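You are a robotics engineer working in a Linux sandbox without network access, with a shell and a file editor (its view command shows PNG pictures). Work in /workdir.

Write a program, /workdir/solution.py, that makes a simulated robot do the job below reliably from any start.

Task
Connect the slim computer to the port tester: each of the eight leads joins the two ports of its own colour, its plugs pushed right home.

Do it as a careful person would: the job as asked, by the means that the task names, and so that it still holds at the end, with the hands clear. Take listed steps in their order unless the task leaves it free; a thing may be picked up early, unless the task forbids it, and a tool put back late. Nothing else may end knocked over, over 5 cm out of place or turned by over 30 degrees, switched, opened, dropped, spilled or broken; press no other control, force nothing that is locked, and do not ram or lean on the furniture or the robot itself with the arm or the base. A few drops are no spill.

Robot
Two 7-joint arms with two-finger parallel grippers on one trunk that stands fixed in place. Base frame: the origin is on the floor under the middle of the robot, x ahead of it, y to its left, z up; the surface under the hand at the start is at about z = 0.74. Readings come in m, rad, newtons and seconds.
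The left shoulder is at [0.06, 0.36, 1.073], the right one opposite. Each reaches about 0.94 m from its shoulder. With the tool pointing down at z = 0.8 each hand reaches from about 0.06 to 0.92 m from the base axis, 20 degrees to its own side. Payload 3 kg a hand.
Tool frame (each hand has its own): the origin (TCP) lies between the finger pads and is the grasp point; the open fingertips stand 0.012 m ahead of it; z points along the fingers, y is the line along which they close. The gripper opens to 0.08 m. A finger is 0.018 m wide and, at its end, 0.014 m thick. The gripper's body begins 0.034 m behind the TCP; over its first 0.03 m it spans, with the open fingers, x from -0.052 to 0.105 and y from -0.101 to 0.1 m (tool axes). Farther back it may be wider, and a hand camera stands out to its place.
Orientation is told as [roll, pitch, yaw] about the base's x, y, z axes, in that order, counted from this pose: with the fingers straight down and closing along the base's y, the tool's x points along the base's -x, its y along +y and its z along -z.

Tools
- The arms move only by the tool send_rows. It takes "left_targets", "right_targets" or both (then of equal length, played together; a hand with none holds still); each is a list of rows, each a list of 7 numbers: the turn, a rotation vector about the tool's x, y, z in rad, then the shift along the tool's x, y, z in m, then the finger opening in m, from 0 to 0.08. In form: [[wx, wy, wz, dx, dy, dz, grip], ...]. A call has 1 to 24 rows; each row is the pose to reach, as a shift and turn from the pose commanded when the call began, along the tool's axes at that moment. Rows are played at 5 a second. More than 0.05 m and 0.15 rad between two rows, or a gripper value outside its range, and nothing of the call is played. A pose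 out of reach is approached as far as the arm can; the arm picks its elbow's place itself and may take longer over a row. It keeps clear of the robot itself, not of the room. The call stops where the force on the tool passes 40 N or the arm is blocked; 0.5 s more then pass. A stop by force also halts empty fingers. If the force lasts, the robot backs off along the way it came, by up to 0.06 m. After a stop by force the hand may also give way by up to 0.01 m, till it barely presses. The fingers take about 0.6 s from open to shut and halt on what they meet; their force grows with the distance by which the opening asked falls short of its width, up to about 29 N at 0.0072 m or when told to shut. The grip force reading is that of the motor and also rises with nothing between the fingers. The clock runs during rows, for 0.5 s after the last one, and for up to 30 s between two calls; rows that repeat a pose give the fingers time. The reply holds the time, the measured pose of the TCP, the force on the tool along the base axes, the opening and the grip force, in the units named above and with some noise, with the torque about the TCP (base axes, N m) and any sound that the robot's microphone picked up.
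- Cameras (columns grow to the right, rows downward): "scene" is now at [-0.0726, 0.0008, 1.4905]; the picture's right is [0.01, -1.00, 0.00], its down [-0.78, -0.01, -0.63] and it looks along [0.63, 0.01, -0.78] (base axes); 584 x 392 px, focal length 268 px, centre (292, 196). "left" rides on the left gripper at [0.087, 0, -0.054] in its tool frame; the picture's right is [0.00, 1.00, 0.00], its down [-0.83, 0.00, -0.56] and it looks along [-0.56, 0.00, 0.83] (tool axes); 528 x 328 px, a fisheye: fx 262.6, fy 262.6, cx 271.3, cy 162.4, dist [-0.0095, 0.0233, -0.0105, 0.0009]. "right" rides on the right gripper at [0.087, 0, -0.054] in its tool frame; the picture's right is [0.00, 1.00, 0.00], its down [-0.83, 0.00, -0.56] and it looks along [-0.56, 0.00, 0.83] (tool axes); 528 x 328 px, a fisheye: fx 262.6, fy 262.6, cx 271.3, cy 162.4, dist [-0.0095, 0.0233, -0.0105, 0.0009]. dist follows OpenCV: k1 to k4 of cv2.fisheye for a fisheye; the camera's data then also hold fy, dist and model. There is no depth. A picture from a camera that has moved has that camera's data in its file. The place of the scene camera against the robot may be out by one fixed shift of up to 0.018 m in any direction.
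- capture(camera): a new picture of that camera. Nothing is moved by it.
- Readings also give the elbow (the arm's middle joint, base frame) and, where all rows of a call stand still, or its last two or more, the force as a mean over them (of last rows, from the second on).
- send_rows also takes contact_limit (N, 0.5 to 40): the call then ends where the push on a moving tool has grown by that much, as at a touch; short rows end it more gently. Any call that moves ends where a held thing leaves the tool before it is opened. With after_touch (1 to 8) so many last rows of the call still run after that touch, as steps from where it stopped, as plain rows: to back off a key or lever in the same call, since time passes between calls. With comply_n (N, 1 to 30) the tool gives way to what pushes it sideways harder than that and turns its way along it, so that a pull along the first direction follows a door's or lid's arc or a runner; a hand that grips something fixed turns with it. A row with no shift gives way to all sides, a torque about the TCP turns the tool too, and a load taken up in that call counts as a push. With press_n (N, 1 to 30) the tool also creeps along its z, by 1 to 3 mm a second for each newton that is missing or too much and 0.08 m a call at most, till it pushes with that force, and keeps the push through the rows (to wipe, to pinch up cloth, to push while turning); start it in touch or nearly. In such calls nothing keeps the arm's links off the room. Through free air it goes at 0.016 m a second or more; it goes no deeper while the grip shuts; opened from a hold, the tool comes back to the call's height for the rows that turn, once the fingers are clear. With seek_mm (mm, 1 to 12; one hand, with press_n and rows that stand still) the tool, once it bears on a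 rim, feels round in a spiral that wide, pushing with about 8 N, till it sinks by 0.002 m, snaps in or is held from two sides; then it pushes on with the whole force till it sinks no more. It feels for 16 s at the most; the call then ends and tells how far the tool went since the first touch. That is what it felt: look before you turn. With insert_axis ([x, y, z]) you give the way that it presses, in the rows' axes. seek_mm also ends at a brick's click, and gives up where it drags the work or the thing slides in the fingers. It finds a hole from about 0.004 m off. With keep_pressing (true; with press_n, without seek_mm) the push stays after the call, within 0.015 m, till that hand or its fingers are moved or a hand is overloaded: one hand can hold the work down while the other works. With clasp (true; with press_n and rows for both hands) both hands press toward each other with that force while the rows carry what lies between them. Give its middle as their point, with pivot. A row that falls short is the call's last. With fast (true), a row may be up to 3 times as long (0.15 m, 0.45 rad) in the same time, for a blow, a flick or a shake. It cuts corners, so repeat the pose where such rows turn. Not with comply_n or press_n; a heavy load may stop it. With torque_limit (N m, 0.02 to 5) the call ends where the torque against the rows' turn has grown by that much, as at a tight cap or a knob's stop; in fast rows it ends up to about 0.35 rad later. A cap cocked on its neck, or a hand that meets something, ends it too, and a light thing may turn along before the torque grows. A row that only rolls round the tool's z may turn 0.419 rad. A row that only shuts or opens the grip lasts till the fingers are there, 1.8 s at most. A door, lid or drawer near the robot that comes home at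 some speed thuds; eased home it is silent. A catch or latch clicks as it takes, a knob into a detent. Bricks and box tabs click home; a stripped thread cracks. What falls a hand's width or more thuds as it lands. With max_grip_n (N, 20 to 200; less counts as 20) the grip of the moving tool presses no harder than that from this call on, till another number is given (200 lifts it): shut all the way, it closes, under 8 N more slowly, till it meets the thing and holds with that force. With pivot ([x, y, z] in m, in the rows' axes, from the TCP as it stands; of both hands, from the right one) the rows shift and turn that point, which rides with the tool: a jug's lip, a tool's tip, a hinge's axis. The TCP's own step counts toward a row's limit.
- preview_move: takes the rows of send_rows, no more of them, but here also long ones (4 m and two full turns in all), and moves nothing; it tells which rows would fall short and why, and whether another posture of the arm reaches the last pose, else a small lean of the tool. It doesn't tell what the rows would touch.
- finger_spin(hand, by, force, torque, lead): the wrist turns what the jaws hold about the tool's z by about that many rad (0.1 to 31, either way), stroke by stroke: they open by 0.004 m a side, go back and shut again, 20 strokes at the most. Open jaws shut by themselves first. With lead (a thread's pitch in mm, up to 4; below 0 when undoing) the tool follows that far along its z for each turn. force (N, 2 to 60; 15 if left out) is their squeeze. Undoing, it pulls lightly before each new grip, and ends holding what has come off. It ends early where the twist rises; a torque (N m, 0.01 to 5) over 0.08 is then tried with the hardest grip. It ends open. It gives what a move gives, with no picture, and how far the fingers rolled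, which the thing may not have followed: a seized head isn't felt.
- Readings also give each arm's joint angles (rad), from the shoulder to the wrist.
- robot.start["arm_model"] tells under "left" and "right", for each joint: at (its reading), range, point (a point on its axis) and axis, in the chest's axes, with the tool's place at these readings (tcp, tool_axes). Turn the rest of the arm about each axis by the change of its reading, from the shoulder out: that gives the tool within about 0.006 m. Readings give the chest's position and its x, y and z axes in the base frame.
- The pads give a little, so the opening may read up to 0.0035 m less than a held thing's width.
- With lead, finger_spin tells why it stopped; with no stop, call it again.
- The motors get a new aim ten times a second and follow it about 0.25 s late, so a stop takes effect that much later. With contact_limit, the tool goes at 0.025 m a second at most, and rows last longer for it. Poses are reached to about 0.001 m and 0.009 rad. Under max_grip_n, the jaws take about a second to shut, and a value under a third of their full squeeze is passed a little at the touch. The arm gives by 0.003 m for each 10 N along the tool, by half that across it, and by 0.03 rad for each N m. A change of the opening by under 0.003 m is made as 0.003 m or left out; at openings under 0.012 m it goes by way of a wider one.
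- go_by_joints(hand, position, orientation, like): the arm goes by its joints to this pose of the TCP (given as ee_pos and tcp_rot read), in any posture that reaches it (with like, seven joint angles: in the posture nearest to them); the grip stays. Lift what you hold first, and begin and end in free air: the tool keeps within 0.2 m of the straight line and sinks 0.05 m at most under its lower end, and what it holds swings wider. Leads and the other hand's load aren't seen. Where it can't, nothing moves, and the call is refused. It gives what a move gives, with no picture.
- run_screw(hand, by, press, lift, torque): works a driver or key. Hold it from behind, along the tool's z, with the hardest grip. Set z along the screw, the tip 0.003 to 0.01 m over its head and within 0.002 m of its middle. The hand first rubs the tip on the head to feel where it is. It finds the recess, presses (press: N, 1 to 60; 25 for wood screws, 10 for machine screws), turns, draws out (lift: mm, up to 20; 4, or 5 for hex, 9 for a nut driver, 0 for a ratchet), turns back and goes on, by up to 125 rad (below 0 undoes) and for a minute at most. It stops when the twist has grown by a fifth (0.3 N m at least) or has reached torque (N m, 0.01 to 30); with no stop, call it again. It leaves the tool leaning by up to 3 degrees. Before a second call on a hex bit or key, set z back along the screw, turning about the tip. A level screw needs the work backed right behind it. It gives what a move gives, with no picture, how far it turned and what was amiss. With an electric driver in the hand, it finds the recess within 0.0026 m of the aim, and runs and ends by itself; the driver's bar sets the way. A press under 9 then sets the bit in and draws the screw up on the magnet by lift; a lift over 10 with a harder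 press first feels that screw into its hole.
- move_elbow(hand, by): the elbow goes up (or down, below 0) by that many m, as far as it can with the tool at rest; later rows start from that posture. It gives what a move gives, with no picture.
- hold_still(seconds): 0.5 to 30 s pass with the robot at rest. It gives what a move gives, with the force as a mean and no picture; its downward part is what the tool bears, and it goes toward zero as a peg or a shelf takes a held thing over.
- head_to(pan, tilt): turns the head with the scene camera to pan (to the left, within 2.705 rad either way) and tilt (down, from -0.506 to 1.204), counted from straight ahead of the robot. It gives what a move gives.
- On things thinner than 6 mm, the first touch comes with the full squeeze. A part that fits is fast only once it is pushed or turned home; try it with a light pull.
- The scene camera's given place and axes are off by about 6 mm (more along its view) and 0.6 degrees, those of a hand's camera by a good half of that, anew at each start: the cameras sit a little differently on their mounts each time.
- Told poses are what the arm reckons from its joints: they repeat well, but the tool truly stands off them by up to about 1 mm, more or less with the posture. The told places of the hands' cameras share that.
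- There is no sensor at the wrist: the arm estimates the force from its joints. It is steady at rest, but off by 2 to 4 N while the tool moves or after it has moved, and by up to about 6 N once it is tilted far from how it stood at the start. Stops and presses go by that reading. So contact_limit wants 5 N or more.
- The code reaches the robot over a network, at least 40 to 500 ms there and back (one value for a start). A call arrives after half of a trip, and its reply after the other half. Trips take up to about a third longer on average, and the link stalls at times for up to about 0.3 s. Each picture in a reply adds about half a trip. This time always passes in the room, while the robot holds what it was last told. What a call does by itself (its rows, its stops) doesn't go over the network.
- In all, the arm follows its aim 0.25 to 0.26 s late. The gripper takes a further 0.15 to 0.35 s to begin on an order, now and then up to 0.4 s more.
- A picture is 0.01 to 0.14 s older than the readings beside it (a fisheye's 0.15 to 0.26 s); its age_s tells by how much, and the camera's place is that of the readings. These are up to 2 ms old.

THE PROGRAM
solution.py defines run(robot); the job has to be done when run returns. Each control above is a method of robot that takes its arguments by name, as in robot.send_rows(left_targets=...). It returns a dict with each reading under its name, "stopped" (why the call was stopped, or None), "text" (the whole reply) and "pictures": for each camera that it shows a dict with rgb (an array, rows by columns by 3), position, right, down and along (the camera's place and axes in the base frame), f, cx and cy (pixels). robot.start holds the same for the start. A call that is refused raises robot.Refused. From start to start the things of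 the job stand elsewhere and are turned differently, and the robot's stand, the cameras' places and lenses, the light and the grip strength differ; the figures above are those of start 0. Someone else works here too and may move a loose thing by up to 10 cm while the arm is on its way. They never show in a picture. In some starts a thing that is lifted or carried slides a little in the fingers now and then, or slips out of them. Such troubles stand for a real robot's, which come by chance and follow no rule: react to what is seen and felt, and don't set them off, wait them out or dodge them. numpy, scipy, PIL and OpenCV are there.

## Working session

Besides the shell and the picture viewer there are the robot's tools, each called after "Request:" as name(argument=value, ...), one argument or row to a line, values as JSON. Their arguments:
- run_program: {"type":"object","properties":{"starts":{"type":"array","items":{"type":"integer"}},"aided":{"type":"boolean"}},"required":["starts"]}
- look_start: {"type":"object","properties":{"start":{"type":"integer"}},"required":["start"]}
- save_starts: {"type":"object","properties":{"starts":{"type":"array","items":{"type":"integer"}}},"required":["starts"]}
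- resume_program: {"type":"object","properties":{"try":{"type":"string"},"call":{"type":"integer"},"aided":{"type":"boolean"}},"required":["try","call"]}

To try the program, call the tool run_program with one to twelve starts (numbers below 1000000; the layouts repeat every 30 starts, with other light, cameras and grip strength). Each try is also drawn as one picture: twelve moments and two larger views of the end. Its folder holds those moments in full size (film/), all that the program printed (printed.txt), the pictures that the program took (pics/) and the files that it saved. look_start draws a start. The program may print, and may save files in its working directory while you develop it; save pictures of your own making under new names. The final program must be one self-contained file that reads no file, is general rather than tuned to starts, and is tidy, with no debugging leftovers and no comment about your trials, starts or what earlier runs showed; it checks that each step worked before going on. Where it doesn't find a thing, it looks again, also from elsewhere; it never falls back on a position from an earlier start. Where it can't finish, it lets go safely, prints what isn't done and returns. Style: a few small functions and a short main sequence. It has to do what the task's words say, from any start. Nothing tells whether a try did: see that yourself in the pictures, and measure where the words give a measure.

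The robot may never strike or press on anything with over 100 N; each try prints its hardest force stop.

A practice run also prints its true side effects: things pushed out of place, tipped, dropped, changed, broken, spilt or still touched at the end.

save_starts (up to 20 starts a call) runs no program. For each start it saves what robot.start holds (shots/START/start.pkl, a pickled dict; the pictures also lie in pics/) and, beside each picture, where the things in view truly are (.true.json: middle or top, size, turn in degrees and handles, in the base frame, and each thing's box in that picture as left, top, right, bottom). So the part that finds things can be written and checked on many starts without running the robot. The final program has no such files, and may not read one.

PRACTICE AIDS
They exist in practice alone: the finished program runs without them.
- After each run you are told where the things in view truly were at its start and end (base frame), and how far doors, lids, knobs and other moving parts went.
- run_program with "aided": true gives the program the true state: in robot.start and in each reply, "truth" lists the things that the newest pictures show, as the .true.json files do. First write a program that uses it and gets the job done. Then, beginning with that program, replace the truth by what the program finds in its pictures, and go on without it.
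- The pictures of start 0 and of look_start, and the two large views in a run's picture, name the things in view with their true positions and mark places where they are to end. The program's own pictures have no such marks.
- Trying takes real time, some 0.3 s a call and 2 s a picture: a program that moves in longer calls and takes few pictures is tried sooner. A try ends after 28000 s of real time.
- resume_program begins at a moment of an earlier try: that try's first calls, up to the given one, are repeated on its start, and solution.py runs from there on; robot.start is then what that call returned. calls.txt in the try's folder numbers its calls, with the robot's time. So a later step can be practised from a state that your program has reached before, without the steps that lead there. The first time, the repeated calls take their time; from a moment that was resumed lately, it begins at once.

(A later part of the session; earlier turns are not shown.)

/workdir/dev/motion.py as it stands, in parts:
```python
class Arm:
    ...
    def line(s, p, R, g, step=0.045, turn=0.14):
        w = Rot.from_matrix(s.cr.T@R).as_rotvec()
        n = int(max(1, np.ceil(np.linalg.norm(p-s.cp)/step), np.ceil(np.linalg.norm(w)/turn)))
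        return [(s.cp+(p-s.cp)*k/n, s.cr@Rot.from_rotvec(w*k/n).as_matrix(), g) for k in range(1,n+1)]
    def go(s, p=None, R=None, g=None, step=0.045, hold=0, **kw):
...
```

View /workdir/tmp/a.png

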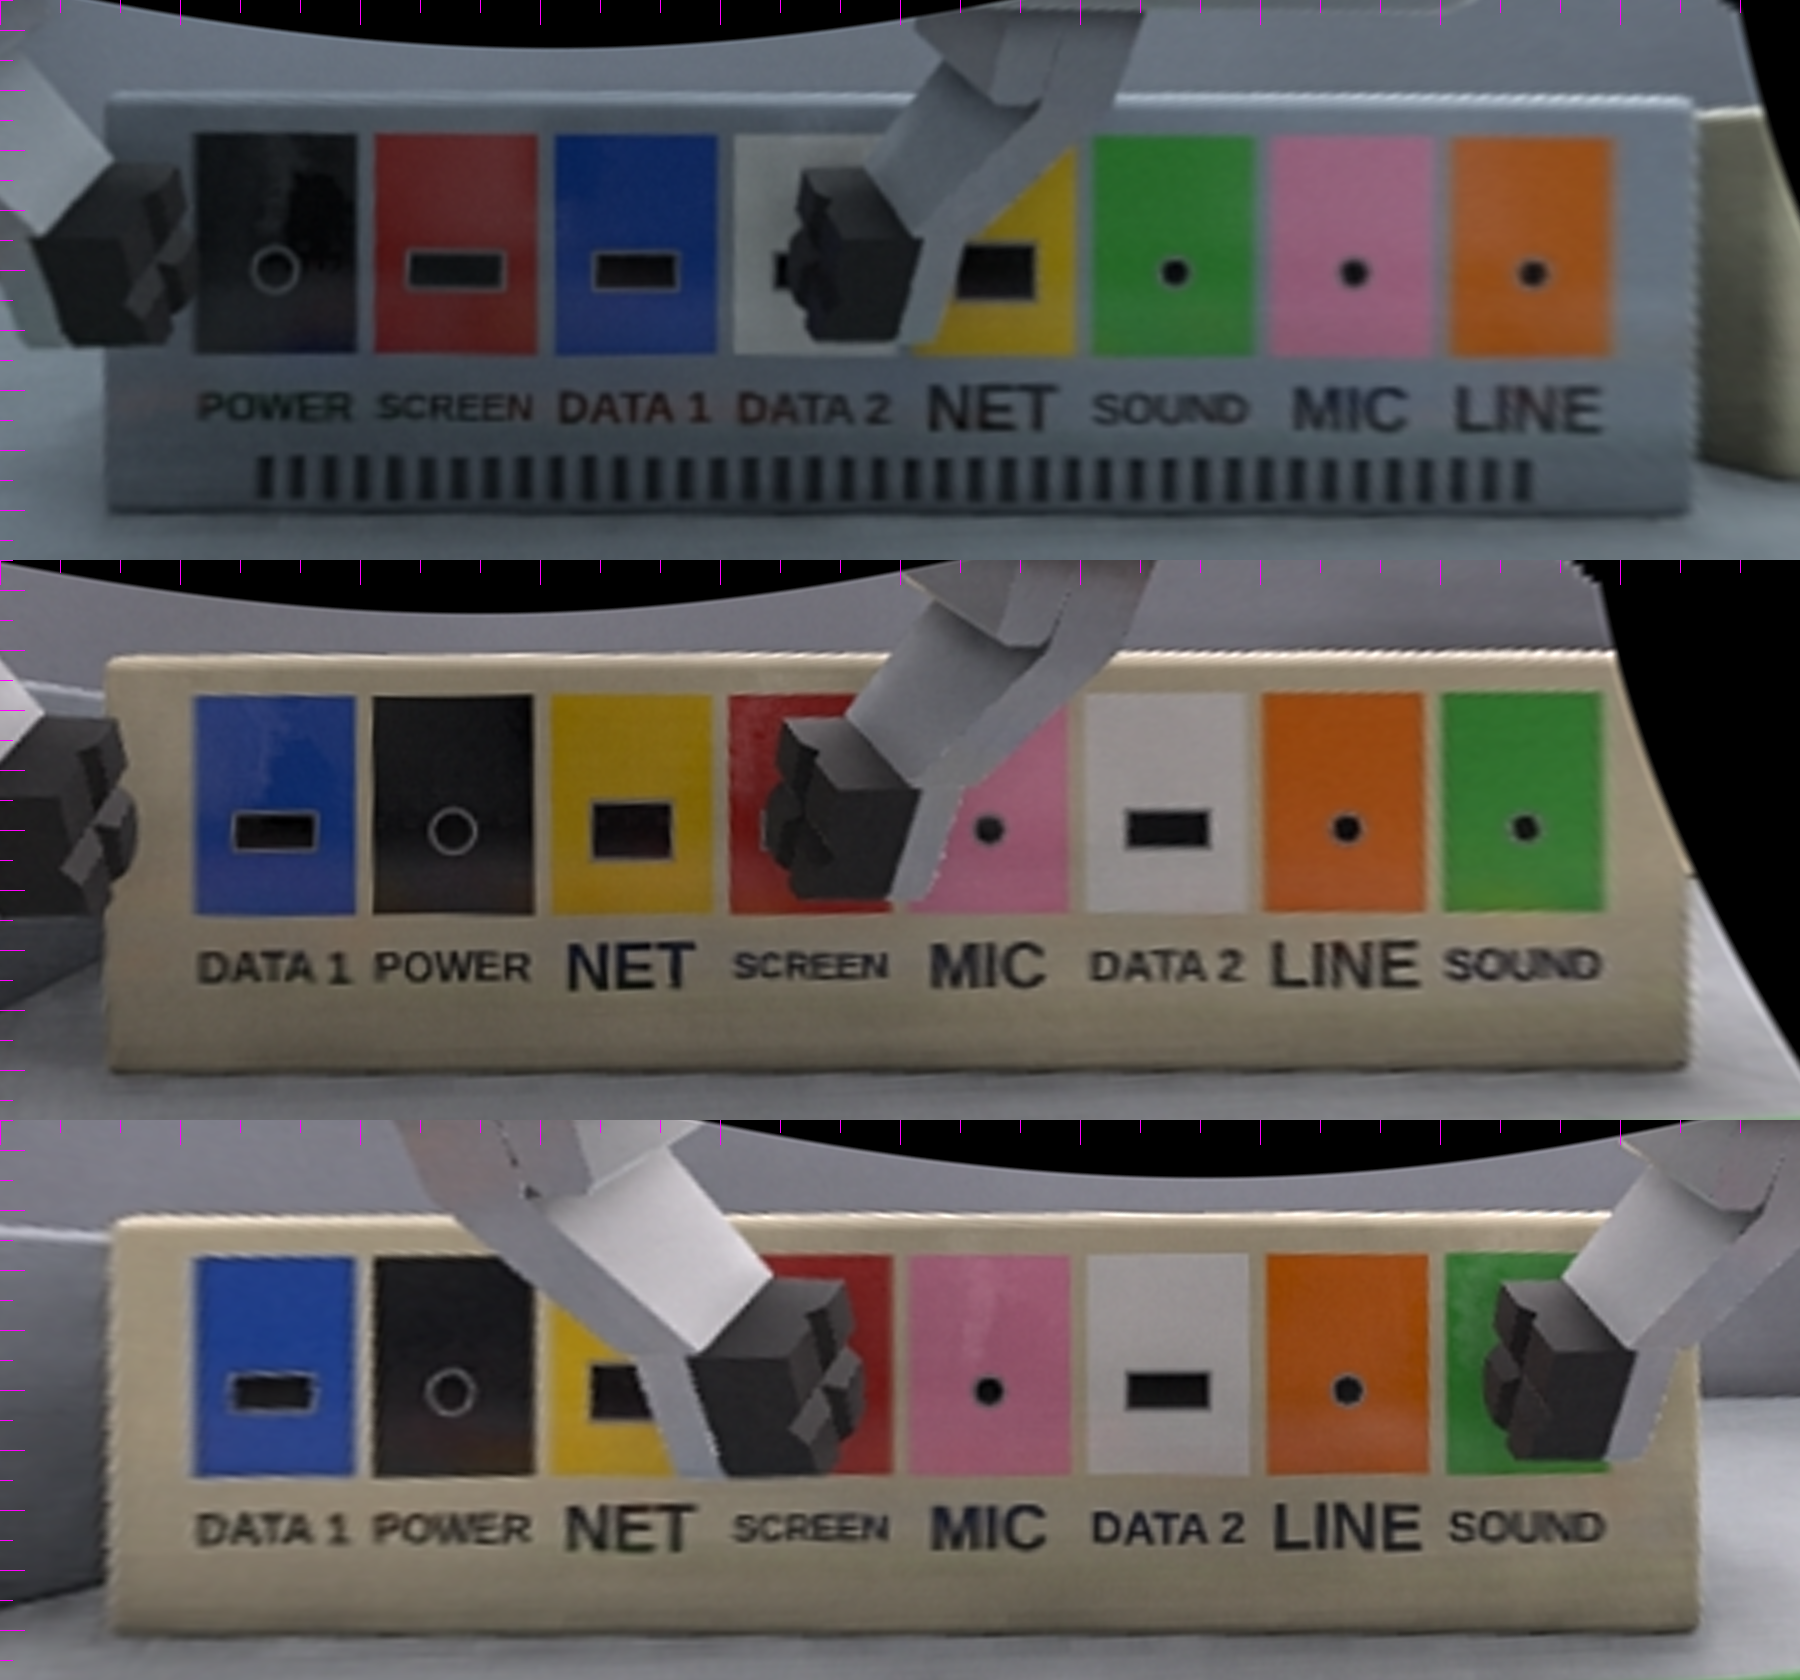

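```bash
cd /workdir; cat > dev/v0.py <<'E'
import numpy as np, cv2, pickle
from scipy.spatial.transform import Rotation as Rot
from scipy.ndimage import gaussian_filter1d
DOWN = np.diag([-1.0, 1.0, -1.0])
def rpy(r,p,y): return Rot.from_euler('xyz',[r,p,y]).as_matrix() @ DOWN
def rv(w): return cv2.Rodrigues(np.asarray(w,float))[0]
class View:
    def __init__(s,pic,mount=None):
        s.pic=pic; s.rgb=pic['rgb'].astype(np.float32)
        A=np.array([pic['right'],pic['down'],pic['along']]).T
        u,_,vt=np.linalg.svd(A); s.R0=u@vt; s.t0=np.array(pic['position'],float)
        s.set(np.zeros(6) if mount is None else mount)
    def set(s,m):
        s.R=s.R0@rv(m[:3]); s.t=s.t0+s.R0@m[3:6]; return s
    def project(s,P):
        p=s.pic; c=(np.asarray(P,float)-s.t)@s.R
        if p.get('model')=='fisheye':
            k=p['dist']; r=np.hypot(c[...,0],c[...,1])+1e-12; t=np.arctan2(r,c[...,2]); q=t*t
            g=t*(1+q*(k[0]+q*(k[1]+q*(k[2]+q*k[3]))))/r
        else: g=1/c[...,2]
        return np.stack([p['cx']+p['f']*g*c[...,0],p['cy']+p.get('fy',p['f'])*g*c[...,1]],-1)
    def rays(s,uv):
        p=s.pic; uv=np.atleast_2d(np.asarray(uv,float))
        x=(uv[:,0]-p['cx'])/p['f']; y=(uv[:,1]-p['cy'])/p.get('fy',p['f'])
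        if p.get('model')=='fisheye':
            k=p['dist']; rd=np.hypot(x,y)+1e-12; t=rd.copy()
            for _ in range(8): t=rd/(1+k[0]*t**2+k[1]*t**4+k[2]*t**6+k[3]*t**8)
            d=np.stack([x/rd*np.sin(t),y/rd*np.sin(t),np.cos(t)],1)
        else:
            d=np.stack([x,y,np.ones_like(x)],1); d/=np.linalg.norm(d,axis=1)[:,None]
        return d@s.R.T
    def at(s,uv):
        uv=np.asarray(uv,np.float32); sh=uv.shape[:-1]
        m=uv.reshape(-1,sh[-1] if len(sh)>1 else 1,2)
        return cv2.remap(s.rgb,m,None,cv2.INTER_CUBIC).reshape(*sh,3)
    def plane(s,origin,ex,ey,w,h,res):
        u,v=np.meshgrid(np.arange(w),np.arange(h))
        return s.at(s.project(np.array(origin)+u[...,None]*res*np.array(ex)+v[...,None]*res*np.array(ey)))
def box_frame(q): return rv([0,0,q[3]]), np.array(q[:3])
def panel_points(lo=-0.014,hi=0.023,hw=0.0135):
    P=[];N=[];I=[]
    for i in range(8):
        b=0.105-0.03*i
        for c in np.linspace(lo+.003,hi-.003,8):
            for sg in(1,-1): P.append([0,b+sg*hw,c]);N.append([0,sg,0]);I.append(i)
        for o in np.linspace(-.01,.01,6):
            P.append([0,b+o,hi]);N.append([0,0,1]);I.append(i)
            P.append([0,b+o,lo]);N.append([0,0,-1]);I.append(i)
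    return np.array(P),np.array(N,float),np.array(I)
def measure(v,q,reach):
    R,t=box_frame(q); P,N,I=panel_points()
    W=P@R.T+t; Nw=N@R.T; Tw=np.cross(N,[1,0,0])@R.T
    uv=v.project(W); tg=v.project(W+1e-4*Tw)-uv; n=np.stack([tg[:,1],-tg[:,0]],1); n/=np.linalg.norm(n,axis=1)[:,None]
    sc=((v.project(W+1e-4*Nw)-uv)*n).sum(1)/1e-4; n*=np.sign(sc)[:,None]; sc=abs(sc)
    g=np.array([[0,0.105-.03*i+o,c] for i in range(8) for o in(-.009,0,.009) for c in(-.009,.009,.013,.018)])
    ins=np.median(v.at(v.project(g@R.T+t)).reshape(8,-1,3),1)[I]
    g=np.array([[0,b,.0255] for b in np.linspace(-.12,.12,40)]); bg=np.median(v.at(v.project(g@R.T+t)),0)
    d=bg-ins; dn=np.linalg.norm(d,axis=1)
    s=np.arange(-reach-2,reach+2.01,0.25)
    prof=v.at(uv[:,None]+s[None,:,None]*n[:,None])
    m=((prof-ins[:,None])*d[:,None]).sum(2)/dn[:,None]**2
    gr=gaussian_filter1d(m,2.0,axis=1,order=1)*4
    gr2=np.where(abs(s)<=reach,gr,-1); k=gr2.argmax(1); r=np.arange(len(k))
    a,b,c=gr[r,k-1],gr[r,k],gr[r,k+1]
    off=s[k]+0.25*0.5*(a-c)/np.minimum(a-2*b+c,-1e-6)
    inside=np.linalg.norm(prof[r,k-8]-ins,axis=1)/dn
    ok=(b>0.15)&(b>=a)&(b>=c)&(inside<0.45)&(dn>15)&(sc>900)&(uv[:,0]>5)&(uv[:,0]<522)&(uv[:,1]>5)&(uv[:,1]<322)
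    return ok,uv+off[:,None]*n,n
def gauss_newton(f,x,scale,iters=6):
    x=np.array(x,float)
    for _ in range(iters):
        r=f(x); J=np.stack([(f(x+np.eye(len(x))[i]*1e-6)-r)/1e-6 for i in range(len(x))],1)
        w=1/(1+(r/scale)**2) if np.isscalar(scale) else 1/(1+(r/scale)**2)
        x-=np.linalg.solve(J.T@(J*w[:,None]),J.T@(r*w))
    return x,r,np.linalg.inv(J.T@(J*w[:,None]))
E
cat > tmp/a.py <<'E'
import sys; sys.path.insert(0,'dev')
from v0 import *
np.set_printoptions(precision=4,suppress=True,linewidth=170)
P=pickle.load(open('runs/003_start0/pics.pkl','rb'))
def fit(keys,q0):
    V=[View(P[k]) for k in keys]
    x=np.r_[np.zeros(6),q0,-0.014,0.023,0.0135]
    for reach in (3,3,2,1.5,1.5):
        M=[measure(v.set(x[:6]),x[6:10],reach) for v in V]
        def f(x):
            R,t=box_frame(x[6:10]); W=panel_points(*x[10:13])[0]@R.T+t
            r=[((v.set(x[:6]).project(W[ok])-o[ok])*n[ok]).sum(1)/0.3 for v,(ok,o,n) in zip(V,M)]
            return np.concatenate(r+[x[:3]/0.005,x[3:6]/0.003,[(x[10]+x[11]-0.009)/1e-6]])
        x,r,C=gauss_newton(f,x,2.0)
        print(x,[m[0].sum() for m in M],np.median(abs(r))*0.3)
    print(np.sqrt(np.diag(C)))
    return x,V
x,V=fit('abcd',[0.6201,0.1883,0.7804,-0.059]); pickle.dump(x,open('tmp/xl.pkl','wb'))
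R,t=box_frame(x[6:10]); A=V[0].plane(t+R@[0.06,0.15,0.03],-R[:,1],-R[:,0],1800,420,1/6000)
x,V=fit('hij',[0.6063,-0.1243,0.7821,-0.101]); pickle.dump(x,open('tmp/xr.pkl','wb'))
R,t=box_frame(x[6:10]); B=V[0].plane(t+R@[0.06,0.15,0.03],-R[:,1],-R[:,0],1800,420,1/6000)
C=V[2].plane(t+R@[0,0.15,0.045],-R[:,1],-R[:,2],1800,540,1/6000)
for im in(A,B):
    for m in range(0,70,5): cv2.line(im,(0,m*6),(300 if m==60 else 30,m*6),(255,0,255))
for m in range(0,90,5): cv2.line(C,(0,m*6),(1800 if m==45 else 30,m*6),(255,0,255))
cv2.imwrite('tmp/a.png',np.vstack([A,B,C])[...,::-1])
E
python3 tmp/a.py
```

```text
[ 0.0152  0.0041 -0.0042  0.0006  0.0029 -0.0037  0.618   0.1896  0.7822 -0.0506 -0.0138  0.0228  0.0136] [np.int64(68), np.int64(203), np.int64(150), np.int64(139)] 0.29510781959516563
[ 0.0152  0.004  -0.0042  0.0006  0.0026 -0.0038  0.6178  0.1896  0.782  -0.0511 -0.0139  0.0229  0.0136] [np.int64(63), np.int64(202), np.int64(150), np.int64(146)] 0.30445586355562715
[ 0.0138  0.0039 -0.004   0.0007  0.0024 -0.0034  0.6181  0.1897  0.7819 -0.0524 -0.0138  0.0228  0.0136] [np.int64(67), np.int64(172), np.int64(151), np.int64(145)] 0.276020383026399
[ 0.0141  0.0044 -0.0043  0.0007  0.0029 -0.0025  0.619   0.1898  0.7819 -0.0507 -0.0138  0.0228  0.0136] [np.int64(66), np.int64(143), np.int64(129), np.int64(145)] 0.24326280603064088
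[ 0.0144  0.0048 -0.0045  0.0007  0.0035 -0.0029  0.6189  0.1899  0.7825 -0.0496 -0.0138  0.0228  0.0135] [np.int64(63), np.int64(143), np.int64(124), np.int64(145)] 0.230175867233102
[0.001  0.0004 0.0002 0.003  0.0023 0.0026 0.0033 0.003  0.0009 0.0007 0.     0.     0.    ]
[-0.0015  0.0028  0.0012 -0.0005  0.001   0.      0.6076 -0.1246  0.7829 -0.0968 -0.0139  0.0229  0.0136] [np.int64(87), np.int64(173), np.int64(156)] 0.17732298033676053
[-0.001   0.003   0.0012 -0.0005  0.0015  0.0004  0.6082 -0.1245  0.7832 -0.0967 -0.0139  0.0229  0.0136] [np.int64(87), np.int64(172), np.int64(159)] 0.1860917144514498
[-0.0015  0.0031  0.0011 -0.0005  0.0015  0.0004  0.6082 -0.1245  0.7832 -0.0965 -0.0139  0.0229  0.0136] [np.int64(87), np.int64(176), np.int64(158)] 0.1794376963798627
[-0.0015  0.0031  0.0011 -0.0005  0.0016  0.0004  0.6083 -0.1245  0.7832 -0.0966 -0.0139  0.0229  0.0136] [np.int64(87), np.int64(179), np.int64(158)] 0.18116417145271724
[-0.0016  0.0032  0.001  -0.0005  0.0015  0.0005  0.6083 -0.1245  0.7832 -0.0965 -0.0139  0.0229  0.0136] [np.int64(87), np.int64(179), np.int64(158)] 0.18541119775417997
[0.0029 0.0004 0.0004 0.003  0.0021 0.0024 0.003  0.003  0.0009 0.0008 0.     0.     0.    ][ WARN:0@0.940] global loadsave.cpp:1063 imwrite_ Unsupported depth image for selected encoder is fallbacked to CV_8U.
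```

View /workdir/tmp/a.png

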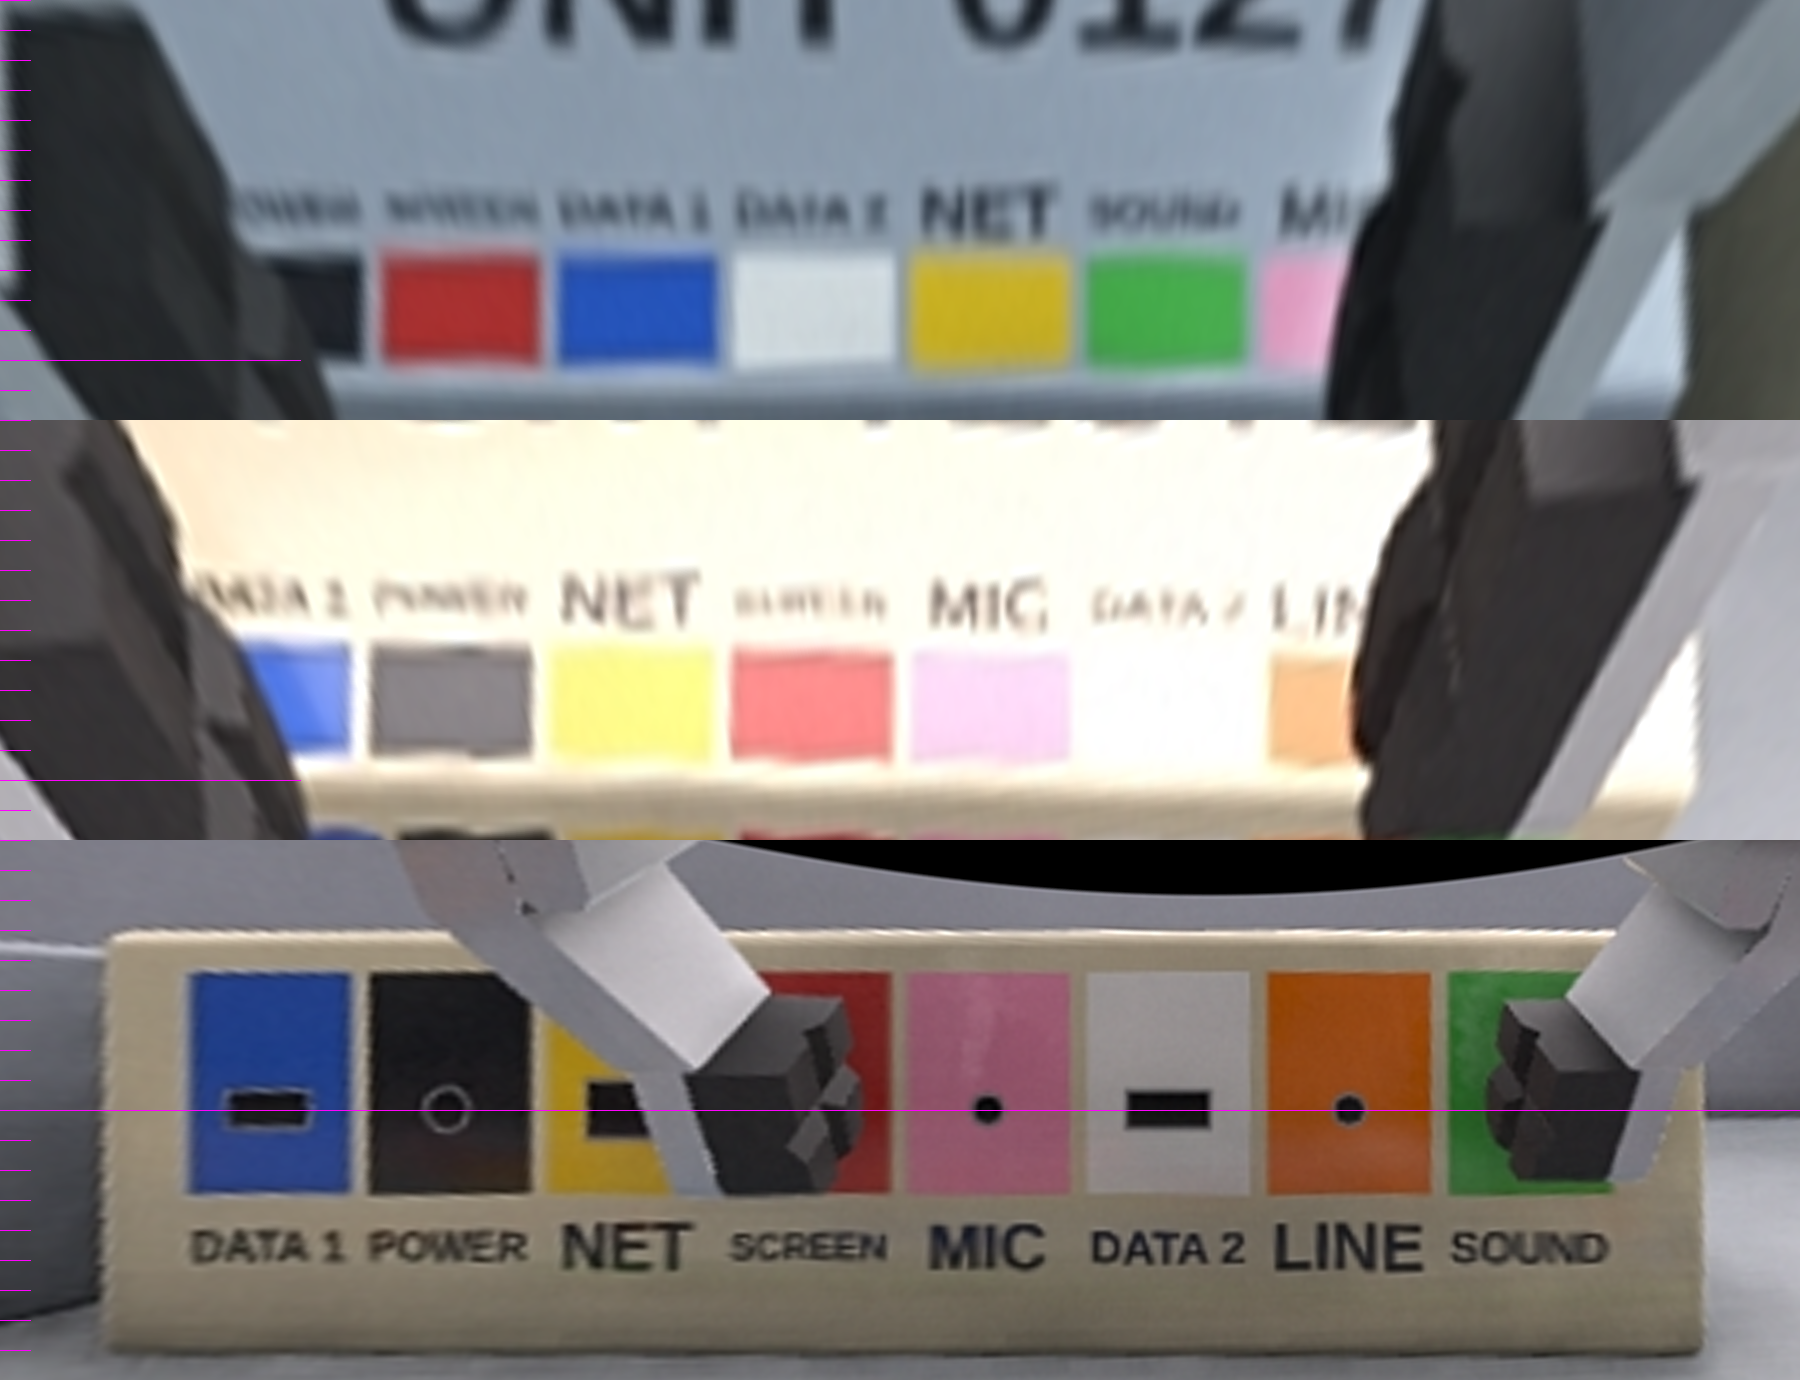

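```bash
cd /workdir; cat dev/base.py dev/motion.py > solution.py; cat >> solution.py <<'E'
import time
def run(robot):
    L=Arm(robot,'left'); R=Arm(robot,'right')
    pics={}
    def snap(A,k):
        r=robot.capture(camera=A.side); p=r['pictures'][A.side]; p['tcp']=r[A.side+'_ee_pos']; p['rot']=r[A.side+'_tcp_rot']; p['q']=r[A.side+'_joint angles']; p['w']=r[A.side+'_width']; pics[k]=p
    for A,c in ((L,np.array([0.619,0.189,0.78])),(R,np.array([0.607,-0.124,0.78]))):
        A.go(c+[-0.09,0,0.10],rpy(0,0,0))
        for i,(d,o) in enumerate([((-0.09,0,0.10),(0,0,0)),((-0.05,0,0.04),(0,0,0)),((-0.05,0.07,0.015),(0,0,0)),((-0.05,-0.07,0.015),(0,0,0)),((-0.07,-0.03,0.055),(0,0,0.7)),((-0.07,0.03,0.055),(0,0,-0.7)),((-0.06,0,0.06),(0,-0.5,0)),((-0.09,0,0.07),(0.5,-0.2,0)),((-0.09,0,0.07),(-0.5,-0.2,0)),((-0.12,0,0.05),(0,0.3,0))]):
            A.go(c+d,rpy(*o),hold=3); snap(A,f'{A.side}{i}')
        A.go(c+[-0.15,0.2 if A is L else -0.2,0.2],rpy(0,0,0))
    # left hand seen by the right camera
    L.go([0.50,0.12,0.92],rpy(0,0,0),g=0.02,hold=3)
    R.go([0.50,-0.14,0.90],rpy(0,0,np.pi/2),hold=3)
    r=R.go([0.50,-0.12,0.93],Rot.from_euler('x',0.7).as_matrix()@rpy(0,0,np.pi/2),hold=3); snap(R,'side0'); print(r['text']); snap(L,'own0')
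    r=L.go([0.50,0.10,0.92],rpy(0,0,-np.pi/2),hold=3); snap(R,'side1'); print(r['text'])
    r=L.go([0.50,0.10,0.92],rpy(0,0,-np.pi/2),g=0.0,hold=5); snap(R,'side2'); snap(L,'own2'); print(r['text'])
    R.go([0.45,-0.3,0.95],rpy(0,0,0))
    for p,o in (([0.39,0.3,0.77],0),([0.39,0.3,0.77],np.pi/2),([0.585,0.4,0.77],0)):
        L.go([p[0],p[1],0.85],rpy(0,0,o)); L.go(p,hold=2)
        r=L.go([p[0],p[1],0.745],step=0.002,contact_limit=6); print(r['text'])
        r=robot.hold_still(seconds=0.5); print(r['text'])
        L.go([p[0],p[1],0.85])
    pickle.dump(pics,open('pics.pkl','wb'))
E
```

```text
(no output)
```

Request:
run_program(
  starts=[0],
)

```text
start 0: the program crashed; ended at 4 s after 3 calls; force stops 0; side effects: none; picture: runs/004_start0/film.png
truly, at the start (base frame, m): black test lead middle [0.322, 0.001, 0.742]; black test plug middle [0.313, 0.305, 0.746], turned 2.0 degrees; black test plug middle [0.331, -0.302, 0.746], turned -178.0 degrees; red test lead middle [0.451, 0.037, 0.744]; red test plug middle [0.428, 0.338, 0.745], turned 5.0 degrees; red test plug middle [0.49, -0.262, 0.746], turned -165.0 degrees; blue test lead middle [0.522, 0.017, 0.742]; blue test plug middle [0.509, 0.319, 0.744], turned 3.0 degrees; blue test plug middle [0.536, -0.285, 0.744], turned -177.0 degrees; white test lead middle [0.349, 0.093, 0.742]; white test plug middle [0.346, 0.395, 0.744], turned 1.0 degrees; white test plug middle [0.352, -0.21, 0.744], turned -179.0 degrees; yellow test lead middle [0.463, -0.037, 0.743]; yellow test plug middle [0.453, 0.265, 0.746], turned 3.0 degrees; yellow test plug middle [0.471, -0.339, 0.746], turned -177.0 degrees; green test lead middle [0.572, 0.007, 0.742]
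truly, at the end (base frame, m): black test lead middle [0.322, 0.001, 0.742]; black test plug middle [0.313, 0.305, 0.746], turned 2.0 degrees; black test plug middle [0.331, -0.302, 0.746], turned -178.0 degrees; red test lead middle [0.451, 0.037, 0.744]; red test plug middle [0.428, 0.338, 0.745], turned 5.0 degrees; red test plug middle [0.49, -0.262, 0.746], turned -165.0 degrees; blue test lead middle [0.522, 0.017, 0.742]; blue test plug middle [0.509, 0.319, 0.744], turned 3.0 degrees; blue test plug middle [0.536, -0.285, 0.744], turned -177.0 degrees; white test lead middle [0.349, 0.093, 0.742]; white test plug middle [0.346, 0.395, 0.744], turned 1.0 degrees; white test plug middle [0.352, -0.21, 0.744], turned -179.0 degrees; yellow test lead middle [0.463, -0.037, 0.743]; yellow test plug middle [0.453, 0.265, 0.746], turned 3.0 degrees; yellow test plug middle [0.471, -0.339, 0.746], turned -177.0 degrees; green test lead middle [0.572, 0.007, 0.742]
Traceback (most recent call last):
  File "solution.py", line 70, in run
    A.go(c+d,rpy(*o),hold=3); snap(A,f'{A.side}{i}')
                              ~~~~^^^^^^^^^^^^^^^^^^
  File "solution.py", line 66, in snap
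    r=robot.capture(camera=A.side); p=r['pictures'][A.side]; p['tcp']=r[A.side+'_ee_pos']; p['rot']=r[A.side+'_tcp_rot']; p['q']=r[A.side+'_joint angles']; p['w']=r[A.side+'_width']; pics[k]=p
                                                                      ~^^^^^^^^^^^^^^^^^^
KeyError: 'left_ee_pos'
```

```bash
cd /workdir; sed -i "s/r=robot.capture(camera=A.side); p=r\['pictures'\]\[A.side\];/p=robot.capture(camera=A.side)['pictures'][A.side]; r=A.last;/" solution.py
```

```text
(no output)
```

Request:
run_program(
  starts=[0],
)

```text
start 0: the program ran to its end; ended at 120 s after 70 calls; force stops 0; side effects: none; picture: runs/005_start0/film.png
truly, at the start (base frame, m): black test lead middle [0.322, 0.001, 0.742]; black test plug middle [0.313, 0.305, 0.746], turned 2.0 degrees; black test plug middle [0.331, -0.302, 0.746], turned -178.0 degrees; red test lead middle [0.451, 0.037, 0.744]; red test plug middle [0.428, 0.338, 0.745], turned 5.0 degrees; red test plug middle [0.49, -0.262, 0.746], turned -165.0 degrees; blue test lead middle [0.522, 0.017, 0.742]; blue test plug middle [0.509, 0.319, 0.744], turned 3.0 degrees; blue test plug middle [0.536, -0.285, 0.744], turned -177.0 degrees; white test lead middle [0.349, 0.093, 0.742]; white test plug middle [0.346, 0.395, 0.744], turned 1.0 degrees; white test plug middle [0.352, -0.21, 0.744], turned -179.0 degrees; yellow test lead middle [0.463, -0.037, 0.743]; yellow test plug middle [0.453, 0.265, 0.746], turned 3.0 degrees; yellow test plug middle [0.471, -0.339, 0.746], turned -177.0 degrees; green test lead middle [0.572, 0.007, 0.742]
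truly, at the end (base frame, m): black test lead middle [0.322, 0.001, 0.742]; black test plug middle [0.313, 0.305, 0.746], turned 2.0 degrees; black test plug middle [0.331, -0.302, 0.746], turned -178.0 degrees; red test lead middle [0.451, 0.037, 0.744]; red test plug middle [0.428, 0.338, 0.745], turned 5.0 degrees; red test plug middle [0.49, -0.262, 0.746], turned -165.0 degrees; blue test lead middle [0.522, 0.017, 0.742]; blue test plug middle [0.509, 0.319, 0.744], turned 3.0 degrees; blue test plug middle [0.536, -0.285, 0.744], turned -177.0 degrees; white test lead middle [0.349, 0.093, 0.742]; white test plug middle [0.346, 0.395, 0.744], turned 1.0 degrees; white test plug middle [0.352, -0.21, 0.744], turned -179.0 degrees; yellow test lead middle [0.463, -0.037, 0.743]; yellow test plug middle [0.453, 0.265, 0.746], turned 3.0 degrees; yellow test plug middle [0.471, -0.339, 0.746], turned -177.0 degrees; green test lead middle [0.572, 0.007, 0.742]
_joint angles: [0.188, 0.325, 0.002, 2.852, 0.047, -0.035, 1.716]
left_elbow: [0.236, 0.326, 1.3461]
right_ee_pos: [0.4501, -0.3002, 0.9501]
right_tcp_rot: [-0.003, 0.0, 0.002]
right_wrist_force: [-2.7, 0.6, 0.3]
right_mean force: [-2.7, 0.6, 0.43]
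right_moment: [0.04, -0.22, 0.04]
right_width: 0.0799
right_gripper_force: 0.2
right_joint angles: [-2.306, 0.339, 2.421, 2.7, -0.34, 0.73, 0.401]
right_elbow: [0.069, -0.4311, 1.392]
chest position: [0.0003, -0.0001, 1.0731]
chest axes: [[1.0, 0.0, 0.0], [0.0, 1.0, 0.0], [0.0, 0.0, 1.0]]
head pan, tilt: [0.009, 0.887]
STOP stopped in row 11 (left hand): the force on the tool changed by as much as was asked; the commanded pose now lies on the row's line, as far along as the tool got
time: 117.4
left_ee_pos: [0.5845, 0.3996, 0.7525]
left_tcp_rot: [-0.002, 0.002, 0.0]
left_wrist_force: [1.5, -2.3, 2.6]
left_moment: [0.15, 0.1, 0.06]
left_width: 0.0
left_gripper_force: 20.2
left_joint angles: [-0.031, 0.56, -0.037, 2.257, 0.063, 0.328, -0.122]
left_elbow: [0.298, 0.37, 1.297]
right_ee_pos: [0.4501, -0.3002, 0.9501]
right_tcp_rot: [-0.003, 0.0, 0.002]
right_wrist_force: [-2.4, 0.4, 0.1]
right_moment: [-0.04, -0.42, 0.08]
right_width: 0.0799
right_gripper_force: 0.0
right_joint angles: [-2.304, 0.339, 2.421, 2.7, -0.342, 0.73, 0.403]
right_elbow: [0.069, -0.4311, 1.392]
left joints allow a turn about the tool's z of: [4.363, -2.793]
chest position: [0.0003, -0.0001, 1.0731]
chest axes: [[1.0, 0.0, 0.0], [0.0, 1.0, 0.0], [0.0, 0.0, 1.0]]
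head pan, tilt: [0.009, 0.887]
stopped in row 11 (left hand): the force on the tool changed by as much as was asked; the commanded pose now lies on the row's line, as far along as the tool got
time: 118.7
left_ee_pos: [0.5847, 0.3996, 0.7525]
left_tcp_rot: [-0.002, 0.002, 0.0]
left_wrist_force: [1.4, -2.3, 2.7]
left_mean force: [1.38, -2.36, 2.71]
left_moment: [0.15, 0.09, 0.05]
left_width: 0.0
left_gripper_force: 21.2
left_joint angles: [-0.031, 0.56, -0.037, 2.257, 0.063, 0.328, -0.122]
left_elbow: [0.298, 0.37, 1.297]
right_ee_pos: [0.4501, -0.3002, 0.9501]
right_tcp_rot: [-0.003, 0.0, 0.002]
right_wrist_force: [-2.3, 0.2, 0.1]
right_mean force: [-2.43, 0.26, 0.05]
right_moment: [-0.03, -0.4, 0.07]
right_width: 0.0799
right_gripper_force: 0.0
right_joint angles: [-2.304, 0.339, 2.421, 2.7, -0.342, 0.73, 0.403]
right_elbow: [0.069, -0.4311, 1.392]
chest position: [0.0003, -0.0001, 1.0731]
chest axes: [[1.0, 0.0, 0.0], [0.0, 1.0, 0.0], [0.0, 0.0, 1.0]]
head pan, tilt: [0.009, 0.887]
```

```bash
cd /workdir; grep -E "STOP|^time|left_ee_pos|left_wrist_force|left_width|left_gripper" runs/005_start0/printed.txt | paste - - - - - | cut -c1-260| tail -12; cat > tmp/a.py <<'E'
import sys; sys.path.insert(0,'dev')
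from v0 import *
np.set_printoptions(precision=4,suppress=True,linewidth=170)
P=pickle.load(open('runs/005_start0/pics.pkl','rb'))
def sheet(keys,name,f=1.8,n=2):
    ims=[cv2.resize(P[k]['rgb'][::-1,::-1],None,fx=f,fy=f,interpolation=cv2.INTER_CUBIC) for k in keys]
    M=np.vstack([np.hstack(ims[i:i+n]) for i in range(0,len(ims),n)])
    cv2.imwrite(name,M[...,::-1])
sheet(['side0','side1','side2','own2'],'tmp/a.png')
sheet([f'left{i}' for i in range(1,10)],'tmp/b.png',1.2,3)
def fit(keys,x):
    V=[View(P[k]) for k in keys]
    for reach in (6,4,3,2,1.5,1.5):
        M=[measure(v.set(x[:6]),x[6:10],reach) for v in V]
        def f(x):
            R,t=box_frame(x[6:10]); W=panel_points(*x[10:13])[0]@R.T+t
            r=[((v.set(x[:6]).project(W[ok])-o[ok])*n[ok]).sum(1)/0.3 for v,(ok,o,n) in zip(V,M)]
            return np.concatenate(r+[x[:3]/0.005,x[3:6]/0.003,[(x[10]+x[11]-0.009)/1e-6]])
        x,r,C=gauss_newton(f,x,2.0)
        print(x,[int(m[0].sum()) for m in M],np.median(abs(r))*0.3)
    print(np.sqrt(np.diag(C)))
    for k,v in zip(keys,V):
        q=x[6:10].copy()
        for _ in range(3):
            ok,o,n=measure(v.set(x[:6]),q,2)
            def f(q):
                R,t=box_frame(q); W=panel_points(*x[10:13])[0]@R.T+t
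                return ((v.project(W[ok])-o[ok])*n[ok]).sum(1)/0.3
            q,r,C=gauss_newton(f,q,2.0)
        Rt=rpy(*P[k]['rot'])
        print(k,np.round((q-x[6:10])*1000,2),ok.sum(),np.median(abs(r))*0.3,Rt.T@(v.t0-P[k]['tcp']),Rt.T@v.R0[:,2])
    return x,V
x,V=fit([f'left{i}' for i in range(10)],pickle.load(open('tmp/xl.pkl','rb')));pickle.dump(x,open('tmp/xl2.pkl','wb'))
x,V=fit([f'right{i}' for i in range(10)],pickle.load(open('tmp/xr.pkl','rb')));pickle.dump(x,open('tmp/xr2.pkl','wb'))
E
python3 tmp/a.py
```

```text
time: 75.6	left_ee_pos: [0.5003, 0.1197, 0.9196]	left_wrist_force: [-0.6, -1.1, 1.5]	left_width: 0.0205	left_gripper_force: 0.1
time: 80.4	left_ee_pos: [0.4999, 0.1001, 0.92]	left_wrist_force: [0.0, -1.2, -1.0]	left_width: 0.0205	left_gripper_force: 0.0
time: 83.2	left_ee_pos: [0.4999, 0.1001, 0.92]	left_wrist_force: [0.1, -1.2, -0.8]	left_width: 0.0	left_gripper_force: 20.4
STOP stopped in row 12 (left hand): the force on the tool changed by as much as was asked; the commanded pose now lies on the row's line, as far along as the tool got	time: 95.6	left_ee_pos: [0.39, 0.2994, 0.7523]	left_wrist_force: [-0.4, -0.7, 0.2]	left_width
left_gripper_force: 20.6	time: 96.9	left_ee_pos: [0.39, 0.2994, 0.7522]	left_wrist_force: [-0.6, -0.7, 0.0]	left_width: 0.0
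left_gripper_force: 20.6	STOP stopped in row 12 (left hand): the force on the tool changed by as much as was asked; the commanded pose now lies on the row's line, as far along as the tool got	time: 106.5	left_ee_pos: [0.3901, 0.3006, 0.7522]	left_wrist_force: 
left_width: 0.0	left_gripper_force: 20.4	time: 107.8	left_ee_pos: [0.3902, 0.3005, 0.7522]	left_wrist_force: [-0.4, -1.8, 0.2]
left_width: 0.0	left_gripper_force: 20.2	STOP stopped in row 11 (left hand): the force on the tool changed by as much as was asked; the commanded pose now lies on the row's line, as far along as the tool got	time: 117.4	left_ee_pos: [0.5845, 0.3996, 0.7525]
left_wrist_force: [1.5, -2.3, 2.6]	left_width: 0.0	left_gripper_force: 20.2	time: 118.7	left_ee_pos: [0.5847, 0.3996, 0.7525]
left_wrist_force: [1.4, -2.3, 2.7]	left_width: 0.0	left_gripper_force: 21.2		
[ 0.0023  0.001  -0.0048 -0.005  -0.0015 -0.0063  0.6147  0.1832  0.7813 -0.0526 -0.0139  0.0229  0.0136] [110, 143, 78, 117, 33, 122, 211, 134, 36, 0] 0.200330598080967
[ 0.0026 -0.     -0.0038 -0.0045 -0.0017 -0.0061  0.6147  0.1835  0.7811 -0.0541 -0.0139  0.0229  0.0135] [122, 152, 134, 120, 143, 145, 214, 141, 129, 0] 0.16995277838842074
[ 0.0026 -0.     -0.0039 -0.0045 -0.0017 -0.0061  0.6147  0.1835  0.7811 -0.0542 -0.0139  0.0229  0.0135] [123, 151, 132, 119, 143, 152, 224, 141, 135, 0] 0.17550447019848694
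[ 0.0026 -0.     -0.0039 -0.0045 -0.0017 -0.0061  0.6147  0.1835  0.781  -0.0542 -0.0139  0.0229  0.0135] [127, 145, 130, 119, 147, 152, 224, 139, 141, 0] 0.1731736871672042
[ 0.0026 -0.0001 -0.0038 -0.0045 -0.0017 -0.0061  0.6147  0.1835  0.781  -0.0543 -0.0139  0.0229  0.0135] [127, 145, 132, 118, 147, 151, 224, 138, 139, 0] 0.17454630484089886
[ 0.0026 -0.0001 -0.0038 -0.0045 -0.0017 -0.0061  0.6147  0.1835  0.781  -0.0543 -0.0139  0.0229  0.0135] [127, 145, 132, 118, 147, 152, 224, 138, 139, 0] 0.17552220894583162
[0.0003 0.0003 0.0002 0.0001 0.0001 0.     0.     0.     0.     0.0004 0.     0.     0.    ]
left0 [-0.26 -0.34 -0.15  0.24] 127 0.14622280899679582 [ 0.0868 -0.0004 -0.0527] [-0.5617 -0.0011  0.8273]
left1 [-0.06 -0.07 -0.18  0.08] 144 0.12378607580367273 [ 0.0868 -0.0003 -0.0527] [-0.5619 -0.0009  0.8272]
left2 [-0.    0.1  -0.08 -0.2 ] 130 0.12419272875223403 [ 0.0867 -0.0002 -0.0525] [-0.5617 -0.0003  0.8273]
left3 [-0.04 -0.12  0.13 -0.54] 119 0.08807136784040098 [ 0.0867 -0.0001 -0.0529] [-0.562  -0.0008  0.8271]
left4 [ 0.07  0.05  0.03 -0.4 ] 147 0.10934650714714746 [ 0.0866 -0.0002 -0.0529] [-0.5614  0.0007  0.8276]
left5 [-0.2   0.2   0.08  0.44] 152 0.09289092501863162 [ 0.0866 -0.     -0.053 ] [-0.5613 -0.0019  0.8276]
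left6 [-0.03  0.04  0.13  1.64] 224 0.12759237921206054 [ 0.0869  0.     -0.0529] [-0.5626 -0.001   0.8268]
left7 [ 0.16 -0.04  0.17  1.38] 139 0.09427505781318775 [ 0.0865 -0.0001 -0.0529] [-0.5619 -0.0018  0.8272]
left8 [-0.4   0.2   0.07  0.17] 142 0.14027592263782476 [ 0.0866  0.0003 -0.0531] [-0.5604 -0.0002  0.8282]/workdir/dev/v0.py:61: RuntimeWarning: invalid value encountered in divide
  m=((prof-ins[:,None])*d[:,None]).sum(2)/dn[:,None]**2
/workdir/dev/v0.py:66: RuntimeWarning: divide by zero encountered in divide
  inside=np.linalg.norm(prof[r,k-8]-ins,axis=1)/dn
/workdir/dev/v0.py:66: RuntimeWarning: invalid value encountered in divide
  inside=np.linalg.norm(prof[r,k-8]-ins,axis=1)/dn
Traceback (most recent call last):
  File "/workdir/tmp/a.py", line 33, in <module>
    x,V=fit([f'left{i}' for i in range(10)],pickle.load(open('tmp/xl.pkl','rb')));pickle.dump(x,open('tmp/xl2.pkl','wb'))
        ~~~^^^^^^^^^^^^^^^^^^^^^^^^^^^^^^^^^^^^^^^^^^^^^^^^^^^^^^^^^^^^^^^^^^^^^^
  File "/workdir/tmp/a.py", line 29, in fit
    q,r,C=gauss_newton(f,q,2.0)
          ~~~~~~~~~~~~^^^^^^^^^
  File "/workdir/dev/v0.py", line 74, in gauss_newton
    x-=np.linalg.solve(J.T@(J*w[:,None]),J.T@(r*w))
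       ~~~~~~~~~~~~~~~^^^^^^^^^^^^^^^^^^^^^^^^^^^^^
numpy.linalg.LinAlgError: Singular matrix
```

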